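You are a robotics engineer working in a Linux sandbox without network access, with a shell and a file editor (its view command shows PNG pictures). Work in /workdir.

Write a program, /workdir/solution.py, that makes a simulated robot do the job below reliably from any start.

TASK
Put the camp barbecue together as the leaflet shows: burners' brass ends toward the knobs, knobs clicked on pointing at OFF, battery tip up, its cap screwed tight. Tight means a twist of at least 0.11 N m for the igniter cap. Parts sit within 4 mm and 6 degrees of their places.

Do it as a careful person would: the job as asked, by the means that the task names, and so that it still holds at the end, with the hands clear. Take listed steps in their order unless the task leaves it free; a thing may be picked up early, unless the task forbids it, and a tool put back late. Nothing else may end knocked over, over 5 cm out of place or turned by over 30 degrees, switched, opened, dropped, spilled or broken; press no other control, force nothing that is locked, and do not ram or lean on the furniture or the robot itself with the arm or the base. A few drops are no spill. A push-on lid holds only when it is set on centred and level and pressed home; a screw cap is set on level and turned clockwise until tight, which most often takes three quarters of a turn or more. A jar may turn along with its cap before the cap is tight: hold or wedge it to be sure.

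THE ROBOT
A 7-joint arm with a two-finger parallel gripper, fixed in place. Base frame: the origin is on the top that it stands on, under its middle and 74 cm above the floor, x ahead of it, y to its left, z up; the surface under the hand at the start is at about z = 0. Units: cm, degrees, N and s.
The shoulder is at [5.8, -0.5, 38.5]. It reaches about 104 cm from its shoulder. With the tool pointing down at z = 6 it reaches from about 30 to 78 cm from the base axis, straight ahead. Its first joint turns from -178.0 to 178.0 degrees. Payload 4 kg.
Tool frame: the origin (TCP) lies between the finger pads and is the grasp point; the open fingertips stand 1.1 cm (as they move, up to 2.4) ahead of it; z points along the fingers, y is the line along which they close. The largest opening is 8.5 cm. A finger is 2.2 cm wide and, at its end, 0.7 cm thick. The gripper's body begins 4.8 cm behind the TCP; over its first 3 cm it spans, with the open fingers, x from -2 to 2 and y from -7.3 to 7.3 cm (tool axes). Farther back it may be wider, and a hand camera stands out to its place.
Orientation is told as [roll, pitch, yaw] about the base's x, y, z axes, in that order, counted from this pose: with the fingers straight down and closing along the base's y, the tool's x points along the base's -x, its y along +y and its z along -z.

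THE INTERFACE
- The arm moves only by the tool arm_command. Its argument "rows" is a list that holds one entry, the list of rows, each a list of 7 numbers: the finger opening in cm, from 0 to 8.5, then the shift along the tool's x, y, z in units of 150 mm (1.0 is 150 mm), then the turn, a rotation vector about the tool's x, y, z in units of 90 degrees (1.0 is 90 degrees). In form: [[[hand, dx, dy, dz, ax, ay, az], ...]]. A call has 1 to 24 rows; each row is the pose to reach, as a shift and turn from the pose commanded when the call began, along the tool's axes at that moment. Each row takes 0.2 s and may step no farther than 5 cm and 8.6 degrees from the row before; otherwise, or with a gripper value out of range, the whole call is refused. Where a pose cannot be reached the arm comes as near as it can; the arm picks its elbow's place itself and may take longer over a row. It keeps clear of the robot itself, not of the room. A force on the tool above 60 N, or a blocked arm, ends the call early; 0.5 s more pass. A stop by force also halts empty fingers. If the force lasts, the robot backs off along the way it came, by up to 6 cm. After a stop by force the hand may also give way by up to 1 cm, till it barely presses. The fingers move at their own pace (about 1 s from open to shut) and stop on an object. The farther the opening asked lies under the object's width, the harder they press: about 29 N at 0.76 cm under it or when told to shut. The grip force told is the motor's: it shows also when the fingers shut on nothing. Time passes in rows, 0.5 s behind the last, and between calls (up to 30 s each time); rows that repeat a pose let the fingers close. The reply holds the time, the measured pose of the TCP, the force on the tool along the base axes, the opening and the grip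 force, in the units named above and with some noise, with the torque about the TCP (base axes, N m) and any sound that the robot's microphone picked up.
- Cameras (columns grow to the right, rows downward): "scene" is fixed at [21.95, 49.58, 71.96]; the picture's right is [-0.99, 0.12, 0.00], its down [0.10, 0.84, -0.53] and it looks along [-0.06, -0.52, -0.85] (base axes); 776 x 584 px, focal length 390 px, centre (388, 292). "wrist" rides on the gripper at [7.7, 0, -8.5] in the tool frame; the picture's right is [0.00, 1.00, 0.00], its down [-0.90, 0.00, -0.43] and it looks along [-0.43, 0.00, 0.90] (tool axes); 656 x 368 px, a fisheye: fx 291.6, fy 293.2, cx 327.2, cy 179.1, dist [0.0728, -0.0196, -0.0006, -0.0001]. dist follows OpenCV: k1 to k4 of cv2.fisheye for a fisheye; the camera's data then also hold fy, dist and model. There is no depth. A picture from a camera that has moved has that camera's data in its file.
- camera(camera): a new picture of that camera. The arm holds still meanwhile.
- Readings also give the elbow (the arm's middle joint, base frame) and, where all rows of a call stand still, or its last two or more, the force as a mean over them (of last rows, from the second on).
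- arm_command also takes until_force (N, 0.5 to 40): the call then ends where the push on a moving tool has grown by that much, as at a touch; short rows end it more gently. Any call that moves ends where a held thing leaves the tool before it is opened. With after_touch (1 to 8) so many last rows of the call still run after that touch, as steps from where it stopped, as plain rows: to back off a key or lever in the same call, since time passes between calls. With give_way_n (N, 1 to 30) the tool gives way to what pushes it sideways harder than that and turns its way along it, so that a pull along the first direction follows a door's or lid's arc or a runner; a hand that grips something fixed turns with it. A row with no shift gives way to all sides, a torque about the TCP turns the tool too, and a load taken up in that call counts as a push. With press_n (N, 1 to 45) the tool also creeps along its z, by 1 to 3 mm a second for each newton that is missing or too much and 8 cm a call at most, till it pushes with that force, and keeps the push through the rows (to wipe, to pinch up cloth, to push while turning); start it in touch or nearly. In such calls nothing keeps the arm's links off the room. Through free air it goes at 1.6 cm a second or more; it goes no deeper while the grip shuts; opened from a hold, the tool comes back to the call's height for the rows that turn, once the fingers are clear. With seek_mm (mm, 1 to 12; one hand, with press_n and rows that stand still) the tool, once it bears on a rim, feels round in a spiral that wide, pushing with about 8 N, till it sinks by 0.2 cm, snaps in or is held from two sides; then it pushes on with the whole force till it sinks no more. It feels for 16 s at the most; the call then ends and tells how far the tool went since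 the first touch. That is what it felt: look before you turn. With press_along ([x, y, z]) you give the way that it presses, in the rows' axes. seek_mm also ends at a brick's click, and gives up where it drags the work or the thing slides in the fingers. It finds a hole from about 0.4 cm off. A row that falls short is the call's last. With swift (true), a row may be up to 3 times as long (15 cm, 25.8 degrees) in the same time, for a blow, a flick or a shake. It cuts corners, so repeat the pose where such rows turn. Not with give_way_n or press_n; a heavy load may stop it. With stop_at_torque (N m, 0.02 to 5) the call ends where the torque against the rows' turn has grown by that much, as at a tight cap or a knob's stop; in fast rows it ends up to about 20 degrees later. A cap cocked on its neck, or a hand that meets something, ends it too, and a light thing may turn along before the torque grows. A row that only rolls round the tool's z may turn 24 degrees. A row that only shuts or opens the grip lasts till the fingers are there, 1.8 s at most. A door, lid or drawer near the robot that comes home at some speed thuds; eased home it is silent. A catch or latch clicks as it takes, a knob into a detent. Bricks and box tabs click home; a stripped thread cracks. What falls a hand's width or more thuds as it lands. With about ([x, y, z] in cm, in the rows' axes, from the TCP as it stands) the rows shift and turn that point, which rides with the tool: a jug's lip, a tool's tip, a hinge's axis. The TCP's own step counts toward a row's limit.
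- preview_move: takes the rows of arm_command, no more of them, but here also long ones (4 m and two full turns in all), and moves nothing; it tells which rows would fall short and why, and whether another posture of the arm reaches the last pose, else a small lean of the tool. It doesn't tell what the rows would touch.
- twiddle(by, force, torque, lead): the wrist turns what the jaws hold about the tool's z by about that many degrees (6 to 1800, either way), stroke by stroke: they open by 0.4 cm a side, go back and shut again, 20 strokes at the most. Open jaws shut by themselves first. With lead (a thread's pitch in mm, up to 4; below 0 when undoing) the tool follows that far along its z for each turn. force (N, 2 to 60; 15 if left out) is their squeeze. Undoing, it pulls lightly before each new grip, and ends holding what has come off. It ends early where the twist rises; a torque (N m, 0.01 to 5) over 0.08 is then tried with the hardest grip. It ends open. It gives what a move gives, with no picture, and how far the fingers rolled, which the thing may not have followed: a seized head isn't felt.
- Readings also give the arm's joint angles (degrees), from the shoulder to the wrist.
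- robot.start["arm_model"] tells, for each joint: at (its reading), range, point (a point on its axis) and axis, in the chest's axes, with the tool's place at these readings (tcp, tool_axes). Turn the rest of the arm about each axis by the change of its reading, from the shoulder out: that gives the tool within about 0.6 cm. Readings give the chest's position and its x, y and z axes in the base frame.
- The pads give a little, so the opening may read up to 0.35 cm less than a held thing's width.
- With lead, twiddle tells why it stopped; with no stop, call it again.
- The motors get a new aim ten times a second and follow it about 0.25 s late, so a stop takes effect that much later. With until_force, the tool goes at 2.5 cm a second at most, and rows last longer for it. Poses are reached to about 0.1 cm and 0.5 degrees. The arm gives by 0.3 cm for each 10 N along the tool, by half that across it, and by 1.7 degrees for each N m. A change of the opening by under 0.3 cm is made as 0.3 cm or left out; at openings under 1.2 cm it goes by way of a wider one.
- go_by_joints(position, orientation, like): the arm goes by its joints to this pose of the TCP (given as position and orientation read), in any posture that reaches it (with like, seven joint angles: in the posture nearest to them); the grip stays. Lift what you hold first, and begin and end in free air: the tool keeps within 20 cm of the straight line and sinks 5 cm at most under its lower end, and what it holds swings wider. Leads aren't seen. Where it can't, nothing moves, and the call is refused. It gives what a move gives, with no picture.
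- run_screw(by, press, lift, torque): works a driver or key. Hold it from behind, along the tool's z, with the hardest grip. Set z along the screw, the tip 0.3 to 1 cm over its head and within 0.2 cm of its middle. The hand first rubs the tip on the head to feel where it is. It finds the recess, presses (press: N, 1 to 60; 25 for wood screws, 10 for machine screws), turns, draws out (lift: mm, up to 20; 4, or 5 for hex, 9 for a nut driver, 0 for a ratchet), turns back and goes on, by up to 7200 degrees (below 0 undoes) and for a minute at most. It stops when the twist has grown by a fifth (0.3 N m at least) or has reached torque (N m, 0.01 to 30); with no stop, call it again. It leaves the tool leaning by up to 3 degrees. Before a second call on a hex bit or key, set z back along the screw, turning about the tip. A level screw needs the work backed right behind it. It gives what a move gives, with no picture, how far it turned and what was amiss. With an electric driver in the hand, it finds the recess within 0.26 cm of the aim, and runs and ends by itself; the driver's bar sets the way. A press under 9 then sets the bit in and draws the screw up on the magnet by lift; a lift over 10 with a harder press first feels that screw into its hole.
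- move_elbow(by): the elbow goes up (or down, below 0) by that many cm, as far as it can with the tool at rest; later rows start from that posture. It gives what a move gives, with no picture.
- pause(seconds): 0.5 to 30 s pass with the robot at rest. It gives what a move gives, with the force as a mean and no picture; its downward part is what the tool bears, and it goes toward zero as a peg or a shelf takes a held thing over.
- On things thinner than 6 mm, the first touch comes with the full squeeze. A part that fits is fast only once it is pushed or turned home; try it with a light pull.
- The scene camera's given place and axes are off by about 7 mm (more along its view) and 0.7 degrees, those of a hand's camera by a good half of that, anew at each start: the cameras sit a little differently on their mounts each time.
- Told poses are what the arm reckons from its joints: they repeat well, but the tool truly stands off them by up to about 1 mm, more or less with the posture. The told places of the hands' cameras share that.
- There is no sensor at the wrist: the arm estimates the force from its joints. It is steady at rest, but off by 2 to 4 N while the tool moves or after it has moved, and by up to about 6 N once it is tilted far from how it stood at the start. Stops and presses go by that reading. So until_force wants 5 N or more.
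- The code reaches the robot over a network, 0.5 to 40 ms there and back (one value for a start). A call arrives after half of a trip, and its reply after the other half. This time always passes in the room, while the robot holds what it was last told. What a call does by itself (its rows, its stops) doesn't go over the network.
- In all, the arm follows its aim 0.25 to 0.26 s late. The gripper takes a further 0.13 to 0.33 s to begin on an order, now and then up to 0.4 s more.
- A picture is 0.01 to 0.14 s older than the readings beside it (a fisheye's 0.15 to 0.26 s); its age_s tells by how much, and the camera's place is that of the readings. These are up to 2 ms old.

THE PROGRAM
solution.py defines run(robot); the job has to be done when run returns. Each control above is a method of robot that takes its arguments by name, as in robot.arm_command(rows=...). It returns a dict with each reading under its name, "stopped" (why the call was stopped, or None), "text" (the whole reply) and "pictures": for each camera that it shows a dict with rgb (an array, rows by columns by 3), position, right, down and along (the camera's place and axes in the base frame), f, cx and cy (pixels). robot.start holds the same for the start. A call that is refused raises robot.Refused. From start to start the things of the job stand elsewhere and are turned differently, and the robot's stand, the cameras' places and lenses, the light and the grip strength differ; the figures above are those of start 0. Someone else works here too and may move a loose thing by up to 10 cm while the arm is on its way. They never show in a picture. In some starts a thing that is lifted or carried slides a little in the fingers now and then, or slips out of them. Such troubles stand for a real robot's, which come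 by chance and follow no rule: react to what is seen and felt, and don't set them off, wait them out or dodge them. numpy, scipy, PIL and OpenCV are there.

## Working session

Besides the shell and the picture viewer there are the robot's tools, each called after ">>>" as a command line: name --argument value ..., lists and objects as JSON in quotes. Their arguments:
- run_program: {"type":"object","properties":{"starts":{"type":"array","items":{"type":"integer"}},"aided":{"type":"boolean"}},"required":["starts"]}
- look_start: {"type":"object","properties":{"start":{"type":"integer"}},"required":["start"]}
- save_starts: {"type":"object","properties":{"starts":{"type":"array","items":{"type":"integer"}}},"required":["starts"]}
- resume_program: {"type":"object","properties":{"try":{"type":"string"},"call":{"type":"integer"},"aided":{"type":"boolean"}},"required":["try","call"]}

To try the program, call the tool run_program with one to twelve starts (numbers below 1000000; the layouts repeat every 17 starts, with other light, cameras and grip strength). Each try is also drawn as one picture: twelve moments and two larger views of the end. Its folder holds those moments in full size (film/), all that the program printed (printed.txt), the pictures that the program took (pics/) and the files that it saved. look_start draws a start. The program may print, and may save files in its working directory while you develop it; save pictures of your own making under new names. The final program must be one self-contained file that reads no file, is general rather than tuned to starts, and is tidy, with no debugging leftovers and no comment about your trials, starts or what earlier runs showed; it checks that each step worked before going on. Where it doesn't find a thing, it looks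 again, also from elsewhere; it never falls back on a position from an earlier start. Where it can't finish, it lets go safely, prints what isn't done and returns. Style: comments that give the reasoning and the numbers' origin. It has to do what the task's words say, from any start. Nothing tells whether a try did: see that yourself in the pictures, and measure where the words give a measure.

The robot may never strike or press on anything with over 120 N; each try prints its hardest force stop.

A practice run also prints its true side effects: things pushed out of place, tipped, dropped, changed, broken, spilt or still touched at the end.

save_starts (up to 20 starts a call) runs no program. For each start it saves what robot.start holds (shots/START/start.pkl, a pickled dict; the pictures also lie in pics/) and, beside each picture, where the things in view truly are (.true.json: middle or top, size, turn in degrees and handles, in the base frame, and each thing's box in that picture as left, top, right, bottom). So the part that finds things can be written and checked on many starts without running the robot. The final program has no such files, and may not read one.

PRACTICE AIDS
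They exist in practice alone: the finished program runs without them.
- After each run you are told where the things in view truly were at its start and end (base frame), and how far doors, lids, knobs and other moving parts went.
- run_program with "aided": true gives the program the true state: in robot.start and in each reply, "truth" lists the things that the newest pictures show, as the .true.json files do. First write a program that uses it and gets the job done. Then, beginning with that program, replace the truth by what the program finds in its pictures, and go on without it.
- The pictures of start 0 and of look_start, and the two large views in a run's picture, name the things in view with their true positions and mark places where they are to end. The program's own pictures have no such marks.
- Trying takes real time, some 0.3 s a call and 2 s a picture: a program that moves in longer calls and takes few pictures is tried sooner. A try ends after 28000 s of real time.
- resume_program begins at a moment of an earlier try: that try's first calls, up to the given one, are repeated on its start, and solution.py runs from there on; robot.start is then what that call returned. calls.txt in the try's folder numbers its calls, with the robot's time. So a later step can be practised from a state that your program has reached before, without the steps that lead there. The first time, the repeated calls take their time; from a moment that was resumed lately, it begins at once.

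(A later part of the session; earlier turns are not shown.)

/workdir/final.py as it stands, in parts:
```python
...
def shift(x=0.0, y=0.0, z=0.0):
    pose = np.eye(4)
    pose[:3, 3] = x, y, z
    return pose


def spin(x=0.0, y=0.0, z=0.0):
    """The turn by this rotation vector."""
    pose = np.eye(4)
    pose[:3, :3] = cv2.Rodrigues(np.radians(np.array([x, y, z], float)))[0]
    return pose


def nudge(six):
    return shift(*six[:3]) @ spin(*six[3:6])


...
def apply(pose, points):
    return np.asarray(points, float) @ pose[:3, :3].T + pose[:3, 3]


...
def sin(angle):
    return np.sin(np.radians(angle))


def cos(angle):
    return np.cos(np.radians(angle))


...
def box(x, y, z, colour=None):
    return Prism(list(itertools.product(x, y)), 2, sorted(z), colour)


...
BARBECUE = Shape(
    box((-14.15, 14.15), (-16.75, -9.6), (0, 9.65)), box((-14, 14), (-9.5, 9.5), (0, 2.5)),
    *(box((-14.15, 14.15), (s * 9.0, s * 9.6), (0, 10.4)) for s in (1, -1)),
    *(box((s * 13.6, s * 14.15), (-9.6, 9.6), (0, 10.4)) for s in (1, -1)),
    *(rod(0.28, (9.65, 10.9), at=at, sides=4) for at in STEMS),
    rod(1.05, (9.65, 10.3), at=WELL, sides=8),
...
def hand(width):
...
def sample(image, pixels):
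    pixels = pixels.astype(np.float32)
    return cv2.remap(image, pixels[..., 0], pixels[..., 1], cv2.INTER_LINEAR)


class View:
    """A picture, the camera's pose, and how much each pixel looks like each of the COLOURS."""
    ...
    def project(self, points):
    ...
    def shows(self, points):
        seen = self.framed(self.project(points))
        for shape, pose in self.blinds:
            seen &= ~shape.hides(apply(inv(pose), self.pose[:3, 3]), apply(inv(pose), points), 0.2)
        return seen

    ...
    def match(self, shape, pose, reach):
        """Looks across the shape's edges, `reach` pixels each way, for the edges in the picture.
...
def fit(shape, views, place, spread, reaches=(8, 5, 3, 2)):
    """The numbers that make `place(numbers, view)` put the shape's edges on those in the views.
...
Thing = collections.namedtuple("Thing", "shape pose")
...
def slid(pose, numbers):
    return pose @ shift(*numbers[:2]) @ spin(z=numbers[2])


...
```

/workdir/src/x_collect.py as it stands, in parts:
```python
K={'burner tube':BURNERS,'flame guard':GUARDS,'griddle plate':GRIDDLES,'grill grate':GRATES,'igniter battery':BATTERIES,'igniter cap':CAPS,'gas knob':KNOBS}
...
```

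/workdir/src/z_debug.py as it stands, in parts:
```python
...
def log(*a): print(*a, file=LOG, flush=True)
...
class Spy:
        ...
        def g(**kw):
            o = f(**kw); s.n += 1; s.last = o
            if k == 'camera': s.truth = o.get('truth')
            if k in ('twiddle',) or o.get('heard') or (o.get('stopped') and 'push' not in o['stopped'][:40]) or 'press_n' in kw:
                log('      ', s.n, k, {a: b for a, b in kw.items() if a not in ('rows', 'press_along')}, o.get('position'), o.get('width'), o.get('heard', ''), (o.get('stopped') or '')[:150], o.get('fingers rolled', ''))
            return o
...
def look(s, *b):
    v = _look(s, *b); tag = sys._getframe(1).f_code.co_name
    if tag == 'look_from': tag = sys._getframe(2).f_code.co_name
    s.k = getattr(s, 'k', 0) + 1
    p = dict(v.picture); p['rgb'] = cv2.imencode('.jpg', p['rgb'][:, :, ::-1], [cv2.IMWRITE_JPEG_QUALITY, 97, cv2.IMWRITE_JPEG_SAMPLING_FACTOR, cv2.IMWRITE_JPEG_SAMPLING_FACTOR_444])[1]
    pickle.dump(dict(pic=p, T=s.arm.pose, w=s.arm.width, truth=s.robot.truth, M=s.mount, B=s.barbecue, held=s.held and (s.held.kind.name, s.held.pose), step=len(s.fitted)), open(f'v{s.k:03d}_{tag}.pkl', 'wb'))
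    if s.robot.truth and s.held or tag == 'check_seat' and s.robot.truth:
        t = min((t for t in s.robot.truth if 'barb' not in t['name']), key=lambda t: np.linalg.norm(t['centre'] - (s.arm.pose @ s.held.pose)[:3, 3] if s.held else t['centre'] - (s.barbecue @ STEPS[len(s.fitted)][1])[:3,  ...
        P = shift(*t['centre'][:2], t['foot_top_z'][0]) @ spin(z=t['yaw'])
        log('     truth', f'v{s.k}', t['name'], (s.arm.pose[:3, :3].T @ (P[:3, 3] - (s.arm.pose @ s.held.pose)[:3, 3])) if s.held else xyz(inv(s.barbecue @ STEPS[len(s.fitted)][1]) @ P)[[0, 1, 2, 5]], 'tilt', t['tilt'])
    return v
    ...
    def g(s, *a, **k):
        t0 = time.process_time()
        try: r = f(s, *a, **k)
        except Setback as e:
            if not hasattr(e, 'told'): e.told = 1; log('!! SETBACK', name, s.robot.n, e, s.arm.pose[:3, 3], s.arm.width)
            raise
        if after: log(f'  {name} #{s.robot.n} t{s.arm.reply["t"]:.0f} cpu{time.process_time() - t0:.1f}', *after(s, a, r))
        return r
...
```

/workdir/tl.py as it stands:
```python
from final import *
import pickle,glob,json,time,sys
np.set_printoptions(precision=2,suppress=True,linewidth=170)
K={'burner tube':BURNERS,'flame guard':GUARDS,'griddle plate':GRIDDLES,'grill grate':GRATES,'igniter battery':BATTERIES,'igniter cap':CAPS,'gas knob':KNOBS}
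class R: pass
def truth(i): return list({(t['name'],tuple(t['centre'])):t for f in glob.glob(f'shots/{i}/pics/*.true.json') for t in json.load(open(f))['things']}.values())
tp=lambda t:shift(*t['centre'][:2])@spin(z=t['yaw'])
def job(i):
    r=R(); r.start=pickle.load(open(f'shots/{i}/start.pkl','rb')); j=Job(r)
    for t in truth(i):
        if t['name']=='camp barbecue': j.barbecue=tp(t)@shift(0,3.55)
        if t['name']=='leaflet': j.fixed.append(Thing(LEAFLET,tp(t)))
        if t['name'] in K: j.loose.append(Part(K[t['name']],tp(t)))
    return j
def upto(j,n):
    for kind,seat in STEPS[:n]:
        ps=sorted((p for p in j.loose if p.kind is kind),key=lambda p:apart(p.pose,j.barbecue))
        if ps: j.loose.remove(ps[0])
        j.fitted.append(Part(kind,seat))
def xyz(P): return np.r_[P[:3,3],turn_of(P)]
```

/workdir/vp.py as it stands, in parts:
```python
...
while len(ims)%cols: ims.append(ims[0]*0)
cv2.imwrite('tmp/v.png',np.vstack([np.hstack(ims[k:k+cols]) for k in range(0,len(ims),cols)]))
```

>>> run_program --starts '[33,23,47,38,53,63,22,56,73,9,28,59]' --aided true

```text
start 33: the program ran to its end; ended at 132 s after 79 calls; force stops 0; side effects: none; picture: runs/025_start33/film.png
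truly, at the start (base frame, cm): camp barbecue middle [46.9, 1.6, 5.5], turned 133.0 degrees; burner tube middle [40.1, 23.9, 0.8], turned 139.0 degrees; burner tube middle [39.0, 30.3, 0.8], turned 140.0 degrees; burner tube middle [34.0, 32.5, 0.8], turned 136.0 degrees; flame guard middle [29.1, 36.1, 1.1], turned 138.0 degrees; flame guard middle [24.9, 42.9, 1.1], turned 143.0 degrees; flame guard middle [9.4, 46.4, 1.1], turned -11.0 degrees; griddle plate middle [73.7, -5.8, 1.1], turned 131.0 degrees; grill grate middle [81.1, -16.5, 0.6], turned 144.0 degrees; grill grate middle [89.8, -32.1, 0.6], turned 10.0 degrees; igniter battery middle [23.5, 20.1, 2.5], turned -76.0 degrees; gas knob middle [71.0, 5.6, 1.4], turned -46.0 degrees; gas knob middle [67.4, 11.4, 1.4], turned 118.0 degrees; gas knob middle [57.7, 18.0, 1.4], turned 65.0 degrees; igniter cap middle [52.6, 23.5, 1.5], turned -13.0 degrees; battery block middle [30.0, 16.6, 1.1], turned 135.0 degrees
truly, at the end (base frame, cm): camp barbecue middle [46.9, 1.6, 5.5], turned 133.0 degrees; burner tube middle [40.1, 23.9, 0.8], turned 139.0 degrees; burner tube middle [39.0, 30.3, 0.8], turned 140.0 degrees; burner tube middle [34.0, 32.5, 0.8], turned 136.0 degrees; flame guard middle [29.1, 36.1, 1.1], turned 138.0 degrees; flame guard middle [24.9, 42.9, 1.1], turned 143.0 degrees; flame guard middle [9.4, 46.4, 1.1], turned -11.0 degrees; griddle plate middle [73.7, -5.8, 1.1], turned 131.0 degrees; grill grate middle [81.1, -16.5, 0.6], turned 144.0 degrees; grill grate middle [89.8, -32.1, 0.6], turned 10.0 degrees; igniter battery middle [23.5, 20.1, 2.5], turned -76.0 degrees; gas knob middle [71.0, 5.6, 1.4], turned -46.0 degrees; gas knob middle [67.4, 11.4, 1.4], turned 118.0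 degrees; gas knob middle [57.7, 18.0, 1.4], turned 65.0 degrees; igniter cap middle [52.6, 23.5, 1.5], turned -13.0 degrees; battery block middle [30.0, 16.6, 1.1], turned 135.0 degrees

start 23: the program ran to its end; ended at 132 s after 82 calls; force stops 0; side effects: none; picture: runs/025_start23/film.png
truly, at the start (base frame, cm): camp barbecue middle [45.6, 0.3, 5.5], turned 133.0 degrees; burner tube middle [41.5, 25.9, 0.8], turned 134.0 degrees; burner tube middle [38.3, 29.7, 0.8], turned 135.0 degrees; burner tube middle [32.6, 32.0, 0.8], turned 126.0 degrees; flame guard middle [28.1, 36.7, 1.1], turned 137.0 degrees; flame guard middle [21.4, 41.3, 1.1], turned 129.0 degrees; flame guard middle [17.4, 55.4, 1.1], turned 49.0 degrees; griddle plate middle [71.1, -7.4, 1.1], turned 135.0 degrees; grill grate middle [77.2, -18.2, 0.6], turned -50.0 degrees; grill grate middle [93.8, -26.1, 0.6], turned -125.0 degrees; igniter battery middle [26.3, 11.6, 2.5], turned 5.0 degrees; gas knob middle [68.5, 11.1, 1.4], turned 78.0 degrees; gas knob middle [60.4, 12.1, 1.4], turned -139.0 degrees; gas knob middle [58.5, 17.6, 1.4], turned 130.0 degrees; igniter cap middle [55.3, 22.6, 1.5], turned -137.0 degrees; battery block middle [30.1, 16.6, 1.1], turned 135.0 degrees
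truly, at the end (base frame, cm): camp barbecue middle [45.6, 0.3, 5.5], turned 133.0 degrees; burner tube middle [41.5, 25.9, 0.8], turned 134.0 degrees; burner tube middle [38.3, 29.7, 0.8], turned 135.0 degrees; burner tube middle [32.6, 32.0, 0.8], turned 126.0 degrees; flame guard middle [28.1, 36.7, 1.1], turned 137.0 degrees; flame guard middle [21.4, 41.3, 1.1], turned 129.0 degrees; flame guard middle [17.4, 55.4, 1.1], turned 49.0 degrees; griddle plate middle [71.1, -7.4, 1.1], turned 135.0 degrees; grill grate middle [77.2, -18.2, 0.6], turned -50.0 degrees; grill grate middle [93.8, -26.1, 0.6], turned -125.0 degrees; igniter battery middle [26.3, 11.6, 2.5], turned 5.0 degrees; gas knob middle [68.5, 11.1, 1.4], turned 78.0 degrees; gas knob middle [60.4, 12.1, 1.4], turned -139.0 degrees; gas knob middle [58.5, 17.6, 1.4], turned 130.0 degrees; igniter cap middle [55.3, 22.6, 1.5], turned -137.0 degrees; battery block middle [30.1, 16.6, 1.1], turned 135.0 degrees

start 47: the program ran to its end; ended at 165 s after 92 calls; force stops 0; side effects: none; picture: runs/025_start47/film.png
truly, at the start (base frame, cm): camp barbecue middle [37.7, -6.3, 5.5], turned 134.0 degrees; burner tube middle [39.8, 28.8, 0.8], turned 43.0 degrees; burner tube middle [31.8, 21.7, 0.8], turned -56.0 degrees; burner tube middle [24.5, 23.4, 0.8], turned 137.0 degrees; flame guard middle [16.9, 24.4, 1.1], turned 137.0 degrees; flame guard middle [9.1, 30.8, 1.1], turned 123.0 degrees; flame guard middle [5.2, 41.5, 1.1], turned -31.0 degrees; griddle plate middle [64.3, -13.7, 1.1], turned 130.0 degrees; grill grate middle [74.1, -21.4, 0.6], turned 144.0 degrees; grill grate middle [87.7, -38.0, 0.6], turned -96.0 degrees; igniter battery middle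 [18.8, 13.2, 2.5], turned 147.0 degrees; gas knob middle [58.9, -2.9, 1.4], turned 167.0 degrees; gas knob middle [57.2, 7.4, 1.4], turned -37.0 degrees; gas knob middle [53.5, 2.7, 1.4], turned -47.0 degrees; igniter cap middle [45.9, 13.2, 1.5], turned 155.0 degrees
truly, at the end (base frame, cm): camp barbecue middle [32.6, -12.8, 5.5], turned 132.0 degrees; burner tube middle [39.8, 28.8, 0.8], turned 43.0 degrees; burner tube middle [31.8, 21.7, 0.8], turned -56.0 degrees; burner tube middle [24.5, 23.4, 0.8], turned 137.0 degrees; flame guard middle [16.9, 24.4, 1.1], turned 137.0 degrees; flame guard middle [9.1, 30.8, 1.1], turned 123.0 degrees; flame guard middle [5.2, 41.5, 1.1], turned -31.0 degrees; griddle plate middle [64.3, -13.7, 1.1], turned 130.0 degrees; grill grate middle [74.1, -21.4, 0.6], turned 144.0 degrees; grill grate middle [87.7, -38.0, 0.6], turned -96.0 degrees; igniter battery middle [18.8, 13.2, 2.5], turned 147.0 degrees; gas knob middle [58.9, -2.9, 1.4], turned 167.0 degrees; gas knob middle [57.2, 7.4, 1.4], turned -37.0 degrees; gas knob middle [53.5, 2.7, 1.4], turned -47.0 degrees; igniter cap middle [45.9, 13.2, 1.5], turned 155.0 degrees; battery block middle [23.0, 9.5, 1.1], turned 135.0 degrees

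start 38: the program ran to its end; ended at 137 s after 86 calls; force stops 0; side effects: none; picture: runs/025_start38/film.png
truly, at the start (base frame, cm): camp barbecue middle [47.1, 1.8, 5.5], turned 135.0 degrees; burner tube middle [43.7, 26.8, 0.8], turned 136.0 degrees; burner tube middle [35.7, 27.3, 0.8], turned 131.0 degrees; burner tube middle [34.1, 33.3, 0.8], turned 142.0 degrees; flame guard middle [29.8, 37.5, 1.1], turned 134.0 degrees; flame guard middle [20.8, 44.5, 1.1], turned 138.0 degrees; flame guard middle [7.7, 51.7, 1.1], turned -26.0 degrees; griddle plate middle [72.5, -6.7, 1.1], turned 135.0 degrees; grill grate middle [76.2, -20.8, 0.6], turned -53.0 degrees; grill grate middle [90.3, -36.3, 0.6], turned -67.0 degrees; igniter battery middle [24.5, 22.0, 2.5], turned -56.0 degrees; gas knob middle [68.6, 4.8, 1.4], turned 103.0 degrees; gas knob middle [63.5, 12.9, 1.4], turned -119.0 degrees; gas knob middle [62.2, 19.7, 1.4], turned 128.0 degrees; igniter cap middle [53.5, 19.9, 1.5], turned -70.0 degrees; battery block middle [30.0, 16.6, 1.1], turned 135.0 degrees
truly, at the end (base frame, cm): camp barbecue middle [47.1, 1.8, 5.5], turned 135.0 degrees; burner tube middle [43.7, 26.8, 0.8], turned 136.0 degrees; burner tube middle [35.7, 27.3, 0.8], turned 131.0 degrees; burner tube middle [34.1, 33.3, 0.8], turned 142.0 degrees; flame guard middle [29.8, 37.5, 1.1], turned 134.0 degrees; flame guard middle [20.8, 44.5, 1.1], turned 138.0 degrees; flame guard middle [7.7, 51.7, 1.1], turned -26.0 degrees; griddle plate middle [72.5, -6.7, 1.1], turned 135.0 degrees; grill grate middle [76.2, -20.8, 0.6], turned -53.0 degrees; grill grate middle [90.3, -36.3, 0.6], turned -67.0 degrees; igniter battery middle [24.5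, 22.0, 2.5], turned -56.0 degrees; gas knob middle [68.6, 4.8, 1.4], turned 103.0 degrees; gas knob middle [63.5, 12.9, 1.4], turned -119.0 degrees; gas knob middle [62.2, 19.7, 1.4], turned 128.0 degrees; igniter cap middle [53.5, 19.9, 1.5], turned -70.0 degrees; battery block middle [30.0, 16.6, 1.1], turned 135.0 degrees

start 53: the program ran to its end; ended at 129 s after 80 calls; force stops 0; side effects: none; picture: runs/025_start53/film.png
truly, at the start (base frame, cm): camp barbecue middle [48.3, -4.5, 5.5], turned 133.0 degrees; burner tube middle [42.5, 19.6, 0.8], turned 141.0 degrees; burner tube middle [37.7, 21.7, 0.8], turned 134.0 degrees; burner tube middle [37.2, 26.6, 0.8], turned 134.0 degrees; flame guard middle [26.4, 25.7, 1.1], turned 146.0 degrees; flame guard middle [21.3, 34.5, 1.1], turned 136.0 degrees; flame guard middle [14.5, 45.4, 1.1], turned 73.0 degrees; griddle plate middle [71.6, -16.1, 1.1], turned 132.0 degrees; grill grate middle [80.5, -25.7, 0.6], turned 139.0 degrees; grill grate middle [87.6, -44.3, 0.6], turned -155.0 degrees; igniter battery middle [26.5, 2.3, 2.5], turned 112.0 degrees; gas knob middle [72.7, -2.0, 1.4], turned 75.0 degrees; gas knob middle [64.6, 5.4, 1.4], turned -69.0 degrees; gas knob middle [57.7, 11.1, 1.4], turned -65.0 degrees; igniter cap middle [54.7, 16.6, 1.5], turned 31.0 degrees; battery block middle [30.1, 9.6, 1.1], turned 135.0 degrees
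truly, at the end (base frame, cm): camp barbecue middle [48.3, -4.5, 5.5], turned 133.0 degrees; burner tube middle [42.5, 19.6, 0.8], turned 141.0 degrees; burner tube middle [37.7, 21.7, 0.8], turned 134.0 degrees; burner tube middle [37.2, 26.6, 0.8], turned 134.0 degrees; flame guard middle [26.4, 25.7, 1.1], turned 146.0 degrees; flame guard middle [21.3, 34.5, 1.1], turned 136.0 degrees; flame guard middle [14.5, 45.4, 1.1], turned 73.0 degrees; griddle plate middle [71.6, -16.1, 1.1], turned 132.0 degrees; grill grate middle [80.5, -25.7, 0.6], turned 139.0 degrees; grill grate middle [87.6, -44.3, 0.6], turned -155.0 degrees; igniter battery middle [26.5, 2.3, 2.5], turned 112.0 degrees; gas knob middle [72.7, -2.0, 1.4], turned 75.0 degrees; gas knob middle [64.6, 5.4, 1.4], turned -69.0 degrees; gas knob middle [57.7, 11.1, 1.4], turned -65.0 degrees; igniter cap middle [54.7, 16.6, 1.5], turned 31.0 degrees; battery block middle [30.1, 9.6, 1.1], turned 135.0 degrees

start 63: the program ran to its end; ended at 143 s after 85 calls; force stops 0; side effects: none; picture: runs/025_start63/film.png
truly, at the start (base frame, cm): camp barbecue middle [41.1, -4.9, 5.5], turned 137.0 degrees; burner tube middle [32.6, 17.2, 0.8], turned 134.0 degrees; burner tube middle [31.7, 22.9, 0.8], turned 138.0 degrees; burner tube middle [28.2, 27.7, 0.8], turned 122.0 degrees; flame guard middle [22.6, 32.0, 1.1], turned 137.0 degrees; flame guard middle [13.0, 35.7, 1.1], turned 138.0 degrees; flame guard middle [4.7, 44.7, 1.1], turned -49.0 degrees; griddle plate middle [67.1, -13.2, 1.1], turned 134.0 degrees; grill grate middle [73.8, -22.1, 0.6], turned 135.0 degrees; grill grate middle [80.1, -39.6, 0.6], turned 101.0 degrees; igniter battery middle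 [18.4, -6.1, 2.5], turned -68.0 degrees; gas knob middle [63.8, -2.6, 1.4], turned 114.0 degrees; gas knob middle [57.9, 2.8, 1.4], turned 149.0 degrees; gas knob middle [49.4, 12.6, 1.4], turned 46.0 degrees; igniter cap middle [55.1, 10.2, 1.5], turned 114.0 degrees; leaflet middle [54.8, -52.1, 13.3], turned 144.0 degrees
truly, at the end (base frame, cm): camp barbecue middle [41.1, -4.9, 5.5], turned 137.0 degrees; burner tube middle [32.6, 17.2, 0.8], turned 134.0 degrees; burner tube middle [31.7, 22.9, 0.8], turned 138.0 degrees; burner tube middle [28.2, 27.7, 0.8], turned 122.0 degrees; flame guard middle [22.6, 32.0, 1.1], turned 137.0 degrees; flame guard middle [13.0, 35.7, 1.1], turned 138.0 degrees; flame guard middle [4.7, 44.7, 1.1], turned -49.0 degrees; griddle plate middle [67.1, -13.2, 1.1], turned 134.0 degrees; grill grate middle [73.8, -22.1, 0.6], turned 135.0 degrees; grill grate middle [80.1, -39.6, 0.6], turned 101.0 degrees; igniter battery middle [18.4, -6.1, 2.5], turned -68.0 degrees; gas knob middle [63.8, -2.6, 1.4], turned 114.0 degrees; gas knob middle [57.9, 2.8, 1.4], turned 149.0 degrees; gas knob middle [49.4, 12.6, 1.4], turned 46.0 degrees; igniter cap middle [55.1, 10.2, 1.5], turned 114.0 degrees; battery block middle [23.0, 9.6, 1.1], turned 135.0 degrees

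start 22: the program ran to its end; ended at 152 s after 88 calls; force stops 0; side effects: none; picture: runs/025_start22/film.png
truly, at the start (base frame, cm): camp barbecue middle [39.6, -6.0, 5.5], turned 134.0 degrees; burner tube middle [35.9, 19.3, 0.8], turned 131.0 degrees; burner tube middle [31.5, 22.2, 0.8], turned 132.0 degrees; burner tube middle [26.7, 24.8, 0.8], turned 139.0 degrees; flame guard middle [20.5, 27.5, 1.1], turned 142.0 degrees; flame guard middle [5.8, 29.7, 1.1], turned 130.0 degrees; flame guard middle [4.5, 45.3, 1.1], turned -20.0 degrees; griddle plate middle [66.8, -12.9, 1.1], turned 141.0 degrees; grill grate middle [74.6, -23.5, 0.6], turned 144.0 degrees; grill grate middle [86.2, -40.9, 0.6], turned -177.0 degrees; igniter battery middle [14.1, 0.0, 2.5], turned 59.0 degrees; gas knob middle [63.1, -0.1, 1.4], turned 170.0 degrees; gas knob middle [54.1, 9.4, 1.4], turned 89.0 degrees; gas knob middle [48.6, 14.8, 1.4], turned 32.0 degrees; igniter cap middle [46.1, 19.8, 1.5], turned -46.0 degrees; battery block middle [23.0, 9.6, 1.1], turned 135.0 degrees
truly, at the end (base frame, cm): camp barbecue middle [39.6, -6.0, 5.5], turned 134.0 degrees; burner tube middle [35.9, 19.3, 0.8], turned 131.0 degrees; burner tube middle [31.5, 22.2, 0.8], turned 132.0 degrees; burner tube middle [26.7, 24.8, 0.8], turned 139.0 degrees; flame guard middle [20.5, 27.5, 1.1], turned 142.0 degrees; flame guard middle [5.8, 29.7, 1.1], turned 130.0 degrees; flame guard middle [4.5, 45.3, 1.1], turned -20.0 degrees; griddle plate middle [66.8, -12.9, 1.1], turned 141.0 degrees; grill grate middle [74.6, -23.5, 0.6], turned 144.0 degrees; grill grate middle [86.2, -40.9, 0.6], turned -177.0 degrees; igniter battery middle [14.1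, 0.0, 2.5], turned 59.0 degrees; gas knob middle [63.1, -0.1, 1.4], turned 170.0 degrees; gas knob middle [54.1, 9.4, 1.4], turned 89.0 degrees; gas knob middle [48.6, 14.8, 1.4], turned 32.0 degrees; igniter cap middle [46.1, 19.8, 1.5], turned -46.0 degrees; battery block middle [23.0, 9.6, 1.1], turned 135.0 degrees

start 56: the program ran to its end; ended at 139 s after 84 calls; force stops 0; side effects: none; picture: runs/025_start56/film.png
truly, at the start (base frame, cm): camp barbecue middle [39.6, -6.0, 5.5], turned 134.0 degrees; burner tube middle [35.9, 19.3, 0.8], turned 131.0 degrees; burner tube middle [31.5, 22.2, 0.8], turned 132.0 degrees; burner tube middle [26.7, 24.8, 0.8], turned 139.0 degrees; flame guard middle [20.5, 27.5, 1.1], turned 142.0 degrees; flame guard middle [5.8, 29.7, 1.1], turned 130.0 degrees; flame guard middle [4.5, 45.3, 1.1], turned -20.0 degrees; griddle plate middle [66.8, -12.9, 1.1], turned 141.0 degrees; grill grate middle [74.6, -23.5, 0.6], turned 144.0 degrees; grill grate middle [86.2, -40.9, 0.6], turned -177.0 degrees; igniter battery middle [14.1, 0.0, 2.5], turned 59.0 degrees; gas knob middle [63.1, -0.1, 1.4], turned 170.0 degrees; gas knob middle [54.1, 9.4, 1.4], turned 89.0 degrees; gas knob middle [48.6, 14.8, 1.4], turned 32.0 degrees; igniter cap middle [46.1, 19.8, 1.5], turned -46.0 degrees; leaflet middle [61.7, -47.9, 13.3], turned 130.0 degrees
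truly, at the end (base frame, cm): camp barbecue middle [39.6, -6.0, 5.5], turned 134.0 degrees; burner tube middle [35.9, 19.3, 0.8], turned 131.0 degrees; burner tube middle [31.5, 22.2, 0.8], turned 132.0 degrees; burner tube middle [26.7, 24.8, 0.8], turned 139.0 degrees; flame guard middle [20.5, 27.5, 1.1], turned 142.0 degrees; flame guard middle [5.8, 29.7, 1.1], turned 130.0 degrees; flame guard middle [4.5, 45.3, 1.1], turned -20.0 degrees; griddle plate middle [66.8, -12.9, 1.1], turned 141.0 degrees; grill grate middle [74.6, -23.5, 0.6], turned 144.0 degrees; grill grate middle [86.2, -40.9, 0.6], turned -177.0 degrees; igniter battery middle [14.1, 0.0, 2.5], turned 59.0 degrees; gas knob middle [63.1, -0.1, 1.4], turned 170.0 degrees; gas knob middle [54.1, 9.4, 1.4], turned 89.0 degrees; gas knob middle [48.6, 14.8, 1.4], turned 32.0 degrees; igniter cap middle [46.1, 19.8, 1.5], turned -46.0 degrees; battery block middle [23.0, 9.6, 1.1], turned 135.0 degrees

start 73: the program ran to its end; ended at 152 s after 87 calls; force stops 0; side effects: none; picture: runs/025_start73/film.png
truly, at the start (base frame, cm): camp barbecue middle [39.6, -6.0, 5.5], turned 134.0 degrees; burner tube middle [35.9, 19.3, 0.8], turned 131.0 degrees; burner tube middle [31.5, 22.2, 0.8], turned 132.0 degrees; burner tube middle [26.7, 24.8, 0.8], turned 139.0 degrees; flame guard middle [20.5, 27.5, 1.1], turned 142.0 degrees; flame guard middle [5.8, 29.7, 1.1], turned 130.0 degrees; flame guard middle [4.5, 45.3, 1.1], turned -20.0 degrees; griddle plate middle [66.8, -12.9, 1.1], turned 141.0 degrees; grill grate middle [74.6, -23.5, 0.6], turned 144.0 degrees; grill grate middle [86.2, -40.9, 0.6], turned -177.0 degrees; igniter battery middle [14.1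, 0.0, 2.5], turned 59.0 degrees; gas knob middle [63.1, -0.1, 1.4], turned 170.0 degrees; gas knob middle [54.1, 9.4, 1.4], turned 89.0 degrees; gas knob middle [48.6, 14.8, 1.4], turned 32.0 degrees; igniter cap middle [46.1, 19.8, 1.5], turned -46.0 degrees; battery block middle [23.0, 9.6, 1.1], turned 135.0 degrees
truly, at the end (base frame, cm): camp barbecue middle [39.6, -6.0, 5.5], turned 134.0 degrees; burner tube middle [35.9, 19.3, 0.8], turned 131.0 degrees; burner tube middle [31.5, 22.2, 0.8], turned 132.0 degrees; burner tube middle [26.7, 24.8, 0.8], turned 139.0 degrees; flame guard middle [20.5, 27.5, 1.1], turned 142.0 degrees; flame guard middle [5.8, 29.7, 1.1], turned 130.0 degrees; flame guard middle [4.5, 45.3, 1.1], turned -20.0 degrees; griddle plate middle [66.8, -12.9, 1.1], turned 141.0 degrees; grill grate middle [74.6, -23.5, 0.6], turned 144.0 degrees; grill grate middle [86.2, -40.9, 0.6], turned -177.0 degrees; igniter battery middle [14.1, 0.0, 2.5], turned 59.0 degrees; gas knob middle [63.1, -0.1, 1.4], turned 170.0 degrees; gas knob middle [54.1, 9.4, 1.4], turned 89.0 degrees; gas knob middle [48.6, 14.8, 1.4], turned 32.0 degrees; igniter cap middle [46.1, 19.8, 1.5], turned -46.0 degrees; battery block middle [23.0, 9.6, 1.1], turned 135.0 degrees

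start 9: the program ran to its end; ended at 119 s after 78 calls; force stops 0; side effects: none; picture: runs/025_start9/film.png
truly, at the start (base frame, cm): camp barbecue middle [44.7, -0.7, 5.5], turned 137.0 degrees; burner tube middle [41.4, 25.1, 0.8], turned 136.0 degrees; burner tube middle [36.4, 26.5, 0.8], turned 137.0 degrees; burner tube middle [36.0, 33.8, 0.8], turned 141.0 degrees; flame guard middle [26.4, 34.4, 1.1], turned 141.0 degrees; flame guard middle [18.3, 38.7, 1.1], turned 126.0 degrees; flame guard middle [4.1, 43.2, 1.1], turned -69.0 degrees; griddle plate middle [72.5, -6.7, 1.1], turned 135.0 degrees; grill grate middle [79.4, -22.3, 0.6], turned -29.0 degrees; grill grate middle [95.3, -30.9, 0.6], turned -67.0 degrees; igniter battery middle [22.6, 17.7, 2.5], turned 105.0 degrees; gas knob middle [66.4, 3.5, 1.4], turned 46.0 degrees; gas knob middle [63.4, 15.4, 1.4], turned 70.0 degrees; gas knob middle [55.9, 16.8, 1.4], turned 167.0 degrees; igniter cap middle [47.3, 21.9, 1.5], turned 46.0 degrees; leaflet middle [64.2, -39.2, 13.3], turned 140.0 degrees
truly, at the end (base frame, cm): camp barbecue middle [44.7, -0.7, 5.5], turned 137.0 degrees; burner tube middle [41.4, 25.1, 0.8], turned 136.0 degrees; burner tube middle [36.4, 26.5, 0.8], turned 137.0 degrees; burner tube middle [36.0, 33.8, 0.8], turned 141.0 degrees; flame guard middle [26.4, 34.4, 1.1], turned 141.0 degrees; flame guard middle [18.3, 38.7, 1.1], turned 126.0 degrees; flame guard middle [4.1, 43.2, 1.1], turned -69.0 degrees; griddle plate middle [72.5, -6.7, 1.1], turned 135.0 degrees; grill grate middle [79.4, -22.3, 0.6], turned -29.0 degrees; grill grate middle [95.3, -30.9, 0.6], turned -67.0 degrees; igniter battery middle [22.6, 17.7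, 2.5], turned 105.0 degrees; gas knob middle [66.4, 3.5, 1.4], turned 46.0 degrees; gas knob middle [63.4, 15.4, 1.4], turned 70.0 degrees; gas knob middle [55.9, 16.8, 1.4], turned 167.0 degrees; igniter cap middle [47.3, 21.9, 1.5], turned 46.0 degrees; battery block middle [30.0, 16.6, 1.1], turned 135.0 degrees

start 28: the program ran to its end; ended at 123 s after 82 calls; force stops 0; side effects: none; picture: runs/025_start28/film.png
truly, at the start (base frame, cm): camp barbecue middle [46.6, 0.3, 5.5], turned 135.0 degrees; burner tube middle [41.4, 24.4, 0.8], turned 137.0 degrees; burner tube middle [38.3, 29.2, 0.8], turned 139.0 degrees; burner tube middle [32.8, 31.6, 0.8], turned 131.0 degrees; flame guard middle [27.5, 35.4, 1.1], turned 128.0 degrees; flame guard middle [24.0, 41.8, 1.1], turned 135.0 degrees; flame guard middle [18.8, 55.9, 1.1], turned 23.0 degrees; griddle plate middle [73.2, -5.9, 1.1], turned 134.0 degrees; grill grate middle [78.7, -16.7, 0.6], turned 132.0 degrees; grill grate middle [90.6, -32.5, 0.6], turned 78.0 degrees; igniter battery middle [26.3, 9.4, 2.5], turned -104.0 degrees; gas knob middle [69.5, 8.2, 1.4], turned 13.0 degrees; gas knob middle [61.2, 10.4, 1.4], turned 153.0 degrees; gas knob middle [58.5, 16.9, 1.4], turned 159.0 degrees; igniter cap middle [48.5, 21.8, 1.5], turned 45.0 degrees; battery block middle [30.1, 16.6, 1.1], turned 135.0 degrees
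truly, at the end (base frame, cm): camp barbecue middle [46.6, 0.3, 5.5], turned 135.0 degrees; burner tube middle [41.4, 24.4, 0.8], turned 137.0 degrees; burner tube middle [38.3, 29.2, 0.8], turned 139.0 degrees; burner tube middle [32.8, 31.6, 0.8], turned 131.0 degrees; flame guard middle [27.5, 35.4, 1.1], turned 128.0 degrees; flame guard middle [24.0, 41.8, 1.1], turned 135.0 degrees; flame guard middle [18.8, 55.9, 1.1], turned 23.0 degrees; griddle plate middle [73.2, -5.9, 1.1], turned 134.0 degrees; grill grate middle [78.7, -16.7, 0.6], turned 132.0 degrees; grill grate middle [90.6, -32.5, 0.6], turned 78.0 degrees; igniter battery middle [26.3, 9.4, 2.5], turned -104.0 degrees; gas knob middle [69.5, 8.2, 1.4], turned 13.0 degrees; gas knob middle [61.2, 10.4, 1.4], turned 153.0 degrees; gas knob middle [58.5, 16.9, 1.4], turned 159.0 degrees; igniter cap middle [48.5, 21.8, 1.5], turned 45.0 degrees; battery block middle [30.1, 16.6, 1.1], turned 135.0 degrees

start 59: the program ran to its end; ended at 126 s after 83 calls; force stops 0; side effects: none; picture: runs/025_start59/film.png
truly, at the start (base frame, cm): camp barbecue middle [44.4, 5.8, 5.5], turned 133.0 degrees; burner tube middle [37.8, 28.6, 0.8], turned 136.0 degrees; burner tube middle [33.2, 31.2, 0.8], turned 137.0 degrees; burner tube middle [28.4, 35.5, 0.8], turned -26.0 degrees; flame guard middle [24.4, 42.2, 1.1], turned 134.0 degrees; flame guard middle [14.1, 42.4, 1.1], turned 133.0 degrees; flame guard middle [6.7, 52.9, 1.1], turned 165.0 degrees; griddle plate middle [66.0, -6.8, 1.1], turned 131.0 degrees; grill grate middle [79.8, -14.1, 0.6], turned 134.0 degrees; grill grate middle [88.4, -27.6, 0.6], turned 171.0 degrees; igniter battery middle [21.5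, 21.6, 2.5], turned 34.0 degrees; gas knob middle [68.3, 11.1, 1.4], turned 145.0 degrees; gas knob middle [61.2, 14.9, 1.4], turned 126.0 degrees; gas knob middle [55.5, 19.9, 1.4], turned -72.0 degrees; igniter cap middle [48.1, 30.4, 1.5], turned 23.0 degrees; battery block middle [26.5, 20.2, 1.1], turned 135.0 degrees
truly, at the end (base frame, cm): camp barbecue middle [44.4, 5.8, 5.5], turned 133.0 degrees; burner tube middle [37.8, 28.6, 0.8], turned 136.0 degrees; burner tube middle [33.2, 31.2, 0.8], turned 137.0 degrees; burner tube middle [28.4, 35.5, 0.8], turned -26.0 degrees; flame guard middle [24.4, 42.2, 1.1], turned 134.0 degrees; flame guard middle [14.1, 42.4, 1.1], turned 133.0 degrees; flame guard middle [6.7, 52.9, 1.1], turned 165.0 degrees; griddle plate middle [66.0, -6.8, 1.1], turned 131.0 degrees; grill grate middle [79.8, -14.1, 0.6], turned 134.0 degrees; grill grate middle [88.4, -27.6, 0.6], turned 171.0 degrees; igniter battery middle [21.5, 21.6, 2.5], turned 34.0 degrees; gas knob middle [68.3, 11.1, 1.4], turned 145.0 degrees; gas knob middle [61.2, 14.9, 1.4], turned 126.0 degrees; gas knob middle [55.5, 19.9, 1.4], turned -72.0 degrees; igniter cap middle [48.1, 30.4, 1.5], turned 23.0 degrees
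```

```bash
cd /workdir; cat > h.py <<'E'
from tl import *
import os
def load(f,M=None):
    d=pickle.load(open(f,'rb')); p=d['pic']=dict(d['pic'])
    if p['rgb'].ndim!=3: p['rgb']=cv2.imdecode(p['rgb'],1)[:,:,::-1].copy()
    v=View(p,d['T']@(d['M'] if M is None else M),[Thing(hand(round(d['w'],1)),d['T'])]); v.d=d; v.f=f; v.T=d['T']; v.truth=d['truth']; return v
def files(run,tag): return sorted(glob.glob(f'{run}/v*_{tag}.pkl'))
def tpose(t): return shift(*t['centre'][:2],max(t['foot_top_z'][0],0) if t['foot_top_z'][0]>.3 else 0)@spin(z=t['yaw'])
RUNS=sorted(glob.glob('runs/02[015]_*'))
def gam(im,g): return (255*(im/255.)**g).astype(np.uint8)
def draw(v,items,box=None,k=3,g=1,reach=2,pad=12):
    M=[(P,)+v.match(sh,P,reach) for sh,P in items]
    pts=np.vstack([v.project(apply(m[0],m[1])) for m in M]); W=np.concatenate([m[4] for m in M])
    if box is None:
        lo=np.clip(pts.min(0)-pad,0,None).astype(int); hi=np.minimum(pts.max(0)+pad,[656,368]).astype(int)
    else: lo,hi=np.array(box[:2]),np.array(box[2:])
    im=cv2.resize(gam(v.picture['rgb'][lo[1]:hi[1],lo[0]:hi[0]],g),None,fx=k,fy=k,interpolation=cv2.INTER_CUBIC)
    for p,w in zip(pts,W):
        q=(p-lo+.5)*k-.5; cv2.circle(im,(int(round(q[0])),int(round(q[1]))),1,(0,255,0) if w>.4 else (0,200,255) if w>.08 else (255,0,255),-1)
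    return im
def sheet(ims,cols,out='tmp/v.png',labels=None):
    H=max(i.shape[0] for i in ims);W=max(i.shape[1] for i in ims)
    ims=[cv2.copyMakeBorder(i,0,H-i.shape[0]+2,0,W-i.shape[1]+2,cv2.BORDER_CONSTANT) for i in ims]
    for i,l in zip(ims,labels or []): cv2.putText(i,str(l),(2,11),0,.4,(0,0,0),3); cv2.putText(i,str(l),(2,11),0,.4,(255,255,0),1)
    while len(ims)%cols: ims.append(ims[0]*0)
    cv2.imwrite(out,np.vstack([np.hstack(ims[k:k+cols]) for k in range(0,len(ims),cols)])[:,:,::-1])
E
cat > tmp/crop.py <<'E'
import sys; sys.path.insert(0,'/workdir')
from h import *
ims=[];L=[]
for run in RUNS:
  V=[load(f) for f in files(run,'survey')[:1]]
  v=V[0]; t=[t for t in v.truth if t['name']=='igniter battery']
  if not t: continue
  p=v.project(np.r_[t[0]['centre'][:2],2.5]).astype(int); ims.append(cv2.resize(v.picture['rgb'][max(p[1]-22,0):p[1]+22,p[0]-22:p[0]+22],None,fx=4,fy=4,interpolation=cv2.INTER_CUBIC)); L.append(run[5:])
sheet(ims,7,labels=L); print(v.truth[0])
E
python tmp/crop.py
```

```text
{'name': 'camp barbecue', 'centre': [44.7, -0.7, 5.5], 'size': [33.7, 26.4, 10.9], 'yaw': 137.0, 'tilt': 0, 'foot_top_z': [0.0, 10.9]}
```

View /workdir/tmp/v.png

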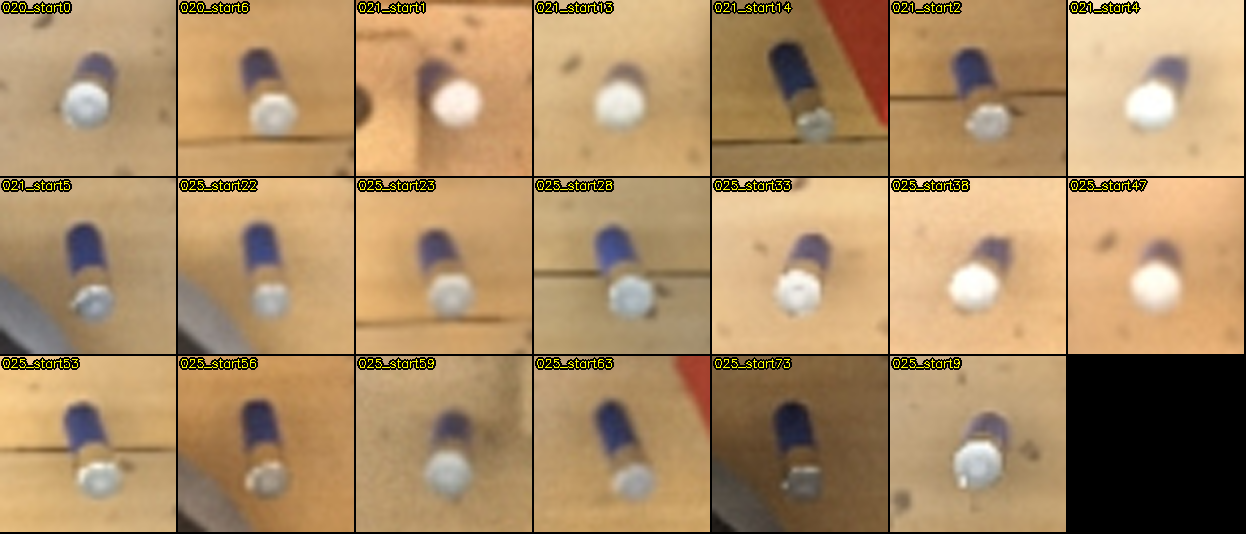

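```bash
cd /workdir; cat > tmp/cls.py <<'E'
import sys; sys.path.insert(0,'/workdir')
from h import *
PAL=np.array([(200,160,90),(255,0,0),(255,255,255),(0,0,0),(255,255,0),(0,0,255)],np.float32)
ims=[]
for f in sys.argv[1:]:
    v=load(f); C=np.array(v.colours[:6]); g=np.clip(v.colours[6]-C[2]-C[3],0,1)
    im=np.einsum('khw,kc->hwc',C,PAL)+g[...,None]*128; S=C.sum(0)+g
    im=(im+np.clip(1-S,0,1)[...,None]*np.array([0,200,0]))/np.maximum(S,1)[...,None]
    ims+=[v.picture['rgb'],im.astype(np.uint8)]
sheet(ims,2)
E
python tmp/cls.py runs/025_start33/v007* runs/025_start47/v007* runs/025_start38/v009* runs/025_start73/v007*
```

```text
(no output)
```

View /workdir/tmp/v.png

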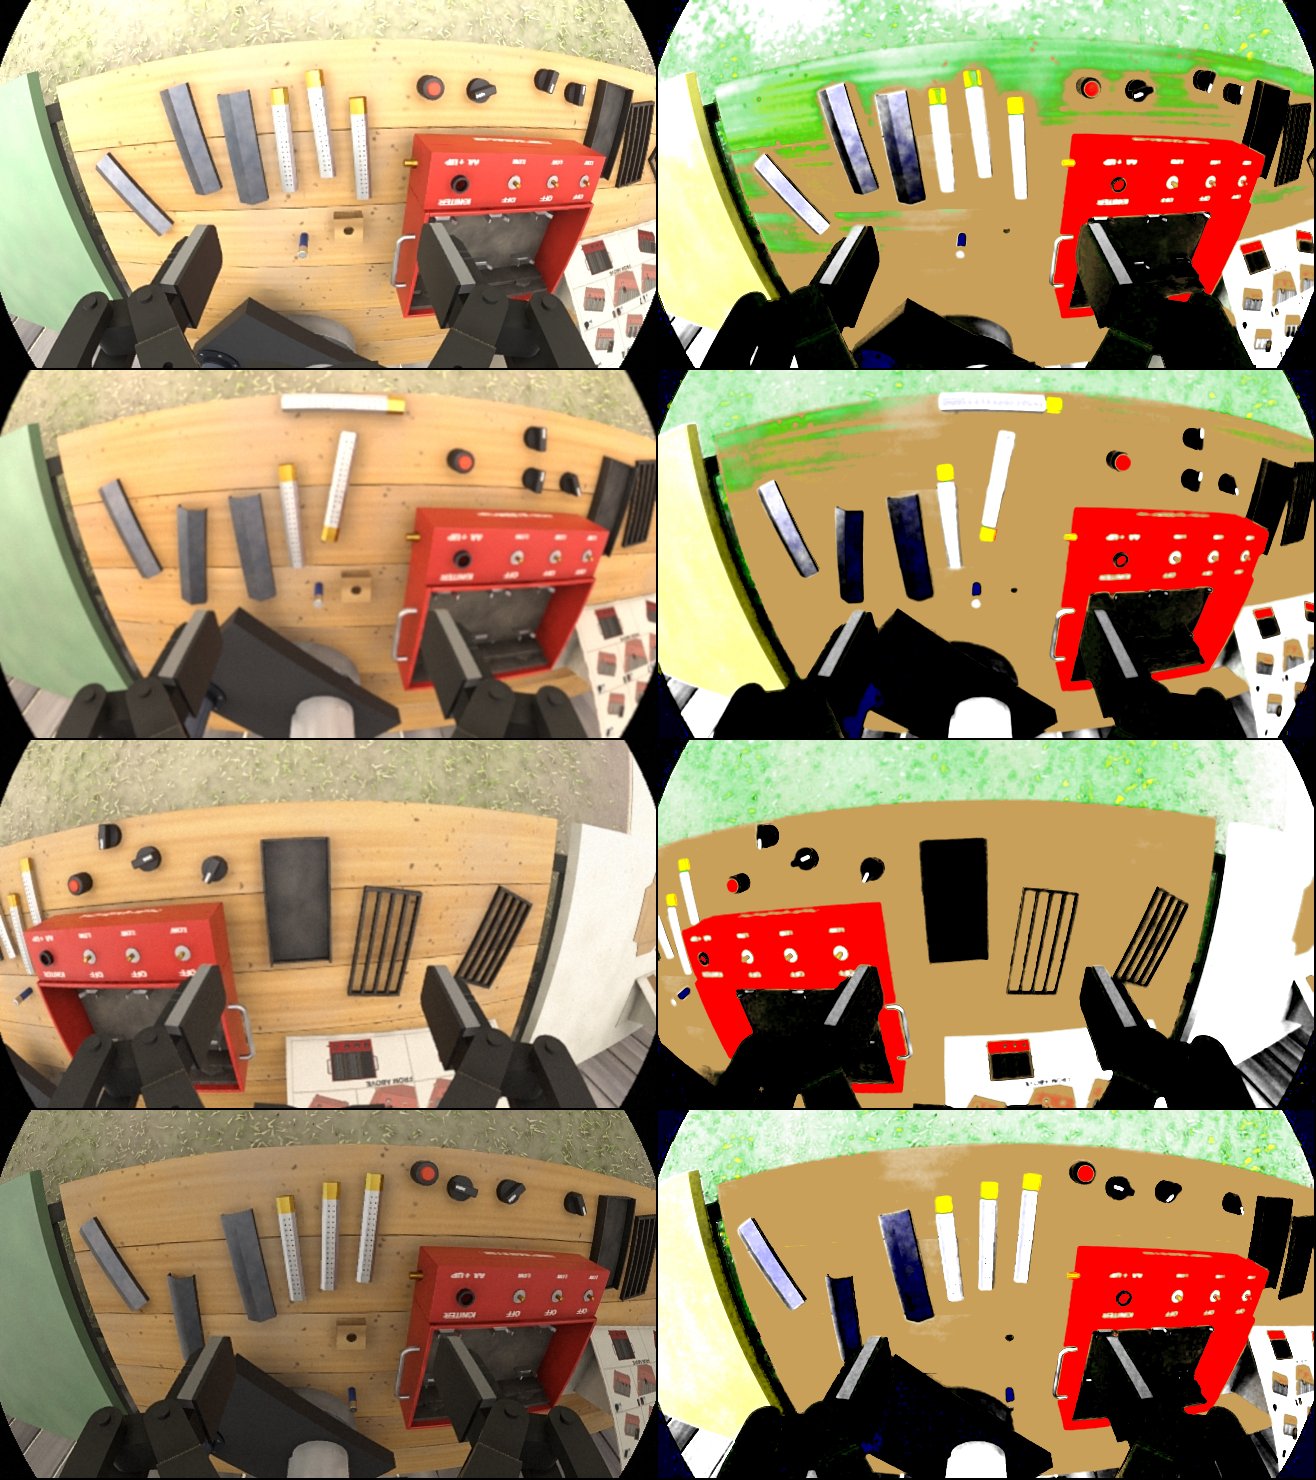

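```bash
cd /workdir; cat > tmp/lab.py <<'E'
import sys; sys.path.insert(0,'/workdir')
from h import *
L=np.linspace
def g(xs,ys,z): return np.array([(x,y,z) for x in xs for y in ys],float)
def rg(r,z): return np.c_[r*cos(np.arange(8)*45),r*sin(np.arange(8)*45),[z]*8]
LAB={'burner tube':[('tube',g((-.5,.5),L(-4.5,6.8,6),1.58)),('brass',g((-.4,.4),(-6.7,-5.9),1.58)),('wood',g((-2,2),L(-6,6,4),.5))],
'flame guard':[('guard',g((-1.2,1.2),L(-7,7,5),1.45)),('wood',g((-3.2,3.2),L(-6,6,4),.8))],
'griddle plate':[('griddle',g(L(-3,3,3),L(-7,7,4),.4))],
'grill grate':[('bars',g(L(-4.14,4.14,5),L(-7,7,3),.8)),('slots',g(L(-3.1,3.1,4),L(-7,7,3),.5)),('wood',g((-5.6,5.6),L(-6,6,4),.5))],
'igniter battery':[('blue',rg(.2,1.)),('top',rg(.3,4.8))],'igniter cap':[('button',rg(.4,2.9)),('cap',rg(1.2,2.6)),('wood',rg(2.7,1.2))],
'gas knob':[('knob',rg(1.3,.9)),('mark',g([0],(.6,.9,1.2),2.68)),('wood',rg(2.8,1.2))]}
D=collections.defaultdict(list)
for run in RUNS:
  for f in files(run,'survey')[:6]+files(run,'inspect')[:14]:
    v=load(f); sh=np.log(v.rgb+8); r,gr,b=np.moveaxis(sh,-1,0)
    t=(np.abs(r-gr-.28)<.17)&(np.abs(gr-b-.55)<.35)&(gr>4.2); T=np.median(sh[t],axis=0)
    B=v.d['B']; v.blinds.append(Thing(BARBECUE,B))
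    for t in v.truth:
        if t['name'] in LAB and t['foot_top_z'][0]<.3 and t['tilt']<5:
            P=tpose(t); d=P[:3,3]-v.pose[:3,3]
            if np.hypot(*d[:2])>.7*abs(d[2]): continue
            P=P@nudge([0]*6); n,q=fit(K[t['name']].shape,[v],lambda n,_:slid(P,n),[.3,.3,1],(4,3,2)); P=slid(P,n)
            for name,pts in LAB[t['name']]:
                pts=apply(P,pts); pts=pts[v.shows(pts)]
                if len(pts):
                    c=sample(v.rgb,v.project(pts)[None])[0]
                    D[name]+= [(*x,*T,'inspect' in f,RUNS.index(run)) for x in c]
pickle.dump({k:np.array(x) for k,x in D.items()},open('tmp/lab.pkl','wb'))
E
python tmp/lab.py; cat > tmp/lab2.py <<'E'
import sys; sys.path.insert(0,'/workdir')
from h import *
D=pickle.load(open('tmp/lab.pkl','rb')); ims=[];Ls=[]
for k,x in D.items():
    s=np.log(x[:,:3]+8)-x[:,3:6]; redder=s[:,0]-s[:,1]; yel=s[:,1]-s[:,2]
    redder=np.where(x[:,0]>245,np.maximum(redder,np.minimum(0,.6*yel)),redder)
    im=np.full((330,300,3),255,np.uint8)
    for a in np.arange(-.6,1.41,.2): cv2.line(im,(int((a+.6)*150),0),(int((a+.6)*150),330),(0,0,0) if abs(a)<.01 else (210,)*3)
    for a in np.arange(-1.8,.9,.2): cv2.line(im,(0,int((.9-a)*120)),(300,int((.9-a)*120)),(0,0,0) if abs(a)<.01 else (210,)*3)
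    for a,b,i in zip(-redder-yel,s[:,1],x[:,6]): cv2.circle(im,(int((a+.6)*150),int((.9-b)*120)),0 if len(x)>1500 else 1,(255,0,0) if i else (0,0,255),-1)
    ims.append(im);Ls.append(k)
    print(k,len(x),'redder',np.percentile(redder,[1,10,50,90,99]),'yel',np.percentile(yel,[1,10,50,90,99]))
sheet(ims,5,labels=Ls)
E
python tmp/lab2.py
```

```text
tube 3809 redder [-0.23 -0.21 -0.19 -0.15 -0.12] yel [-0.39 -0.36 -0.33 -0.3  -0.27]
wood 8200 redder [-0.07 -0.03  0.    0.03  0.06] yel [-0.15 -0.09 -0.01  0.05  0.09]
guard 2509 redder [-0.27 -0.24 -0.22 -0.18 -0.14] yel [-0.45 -0.43 -0.4  -0.36 -0.33]
blue 376 redder [-0.33 -0.28 -0.17 -0.04 -0.01] yel [-0.82 -0.79 -0.47 -0.2  -0.03]
top 376 redder [-0.23 -0.21 -0.19 -0.16 -0.13] yel [-0.41 -0.35 -0.31 -0.27 -0.24]
brass 1176 redder [-0.19 -0.1   0.    0.    0.06] yel [-0.19 -0.    0.3   0.57  0.68]
knob 2195 redder [-0.23 -0.2  -0.17 -0.07  0.05] yel [-0.41 -0.39 -0.34 -0.25 -0.12]
mark 817 redder [-0.25 -0.23 -0.2  -0.17 -0.16] yel [-0.46 -0.41 -0.35 -0.31 -0.28]
button 776 redder [0.35 0.4  0.58 0.69 0.74] yel [-0.12 -0.1  -0.05 -0.    0.04]
cap 780 redder [-0.21 -0.18 -0.11  0.03  0.19] yel [-0.39 -0.37 -0.33 -0.25 -0.14]
griddle 997 redder [-0.21 -0.19 -0.17 -0.14 -0.1 ] yel [-0.36 -0.34 -0.31 -0.29 -0.25]
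bars 1287 redder [-0.2  -0.18 -0.12 -0.06 -0.01] yel [-0.35 -0.33 -0.25 -0.18 -0.13]
slots 1029 redder [-0.03 -0.01  0.02  0.05  0.08] yel [-0.09 -0.06  0.02  0.07  0.1 ]
```

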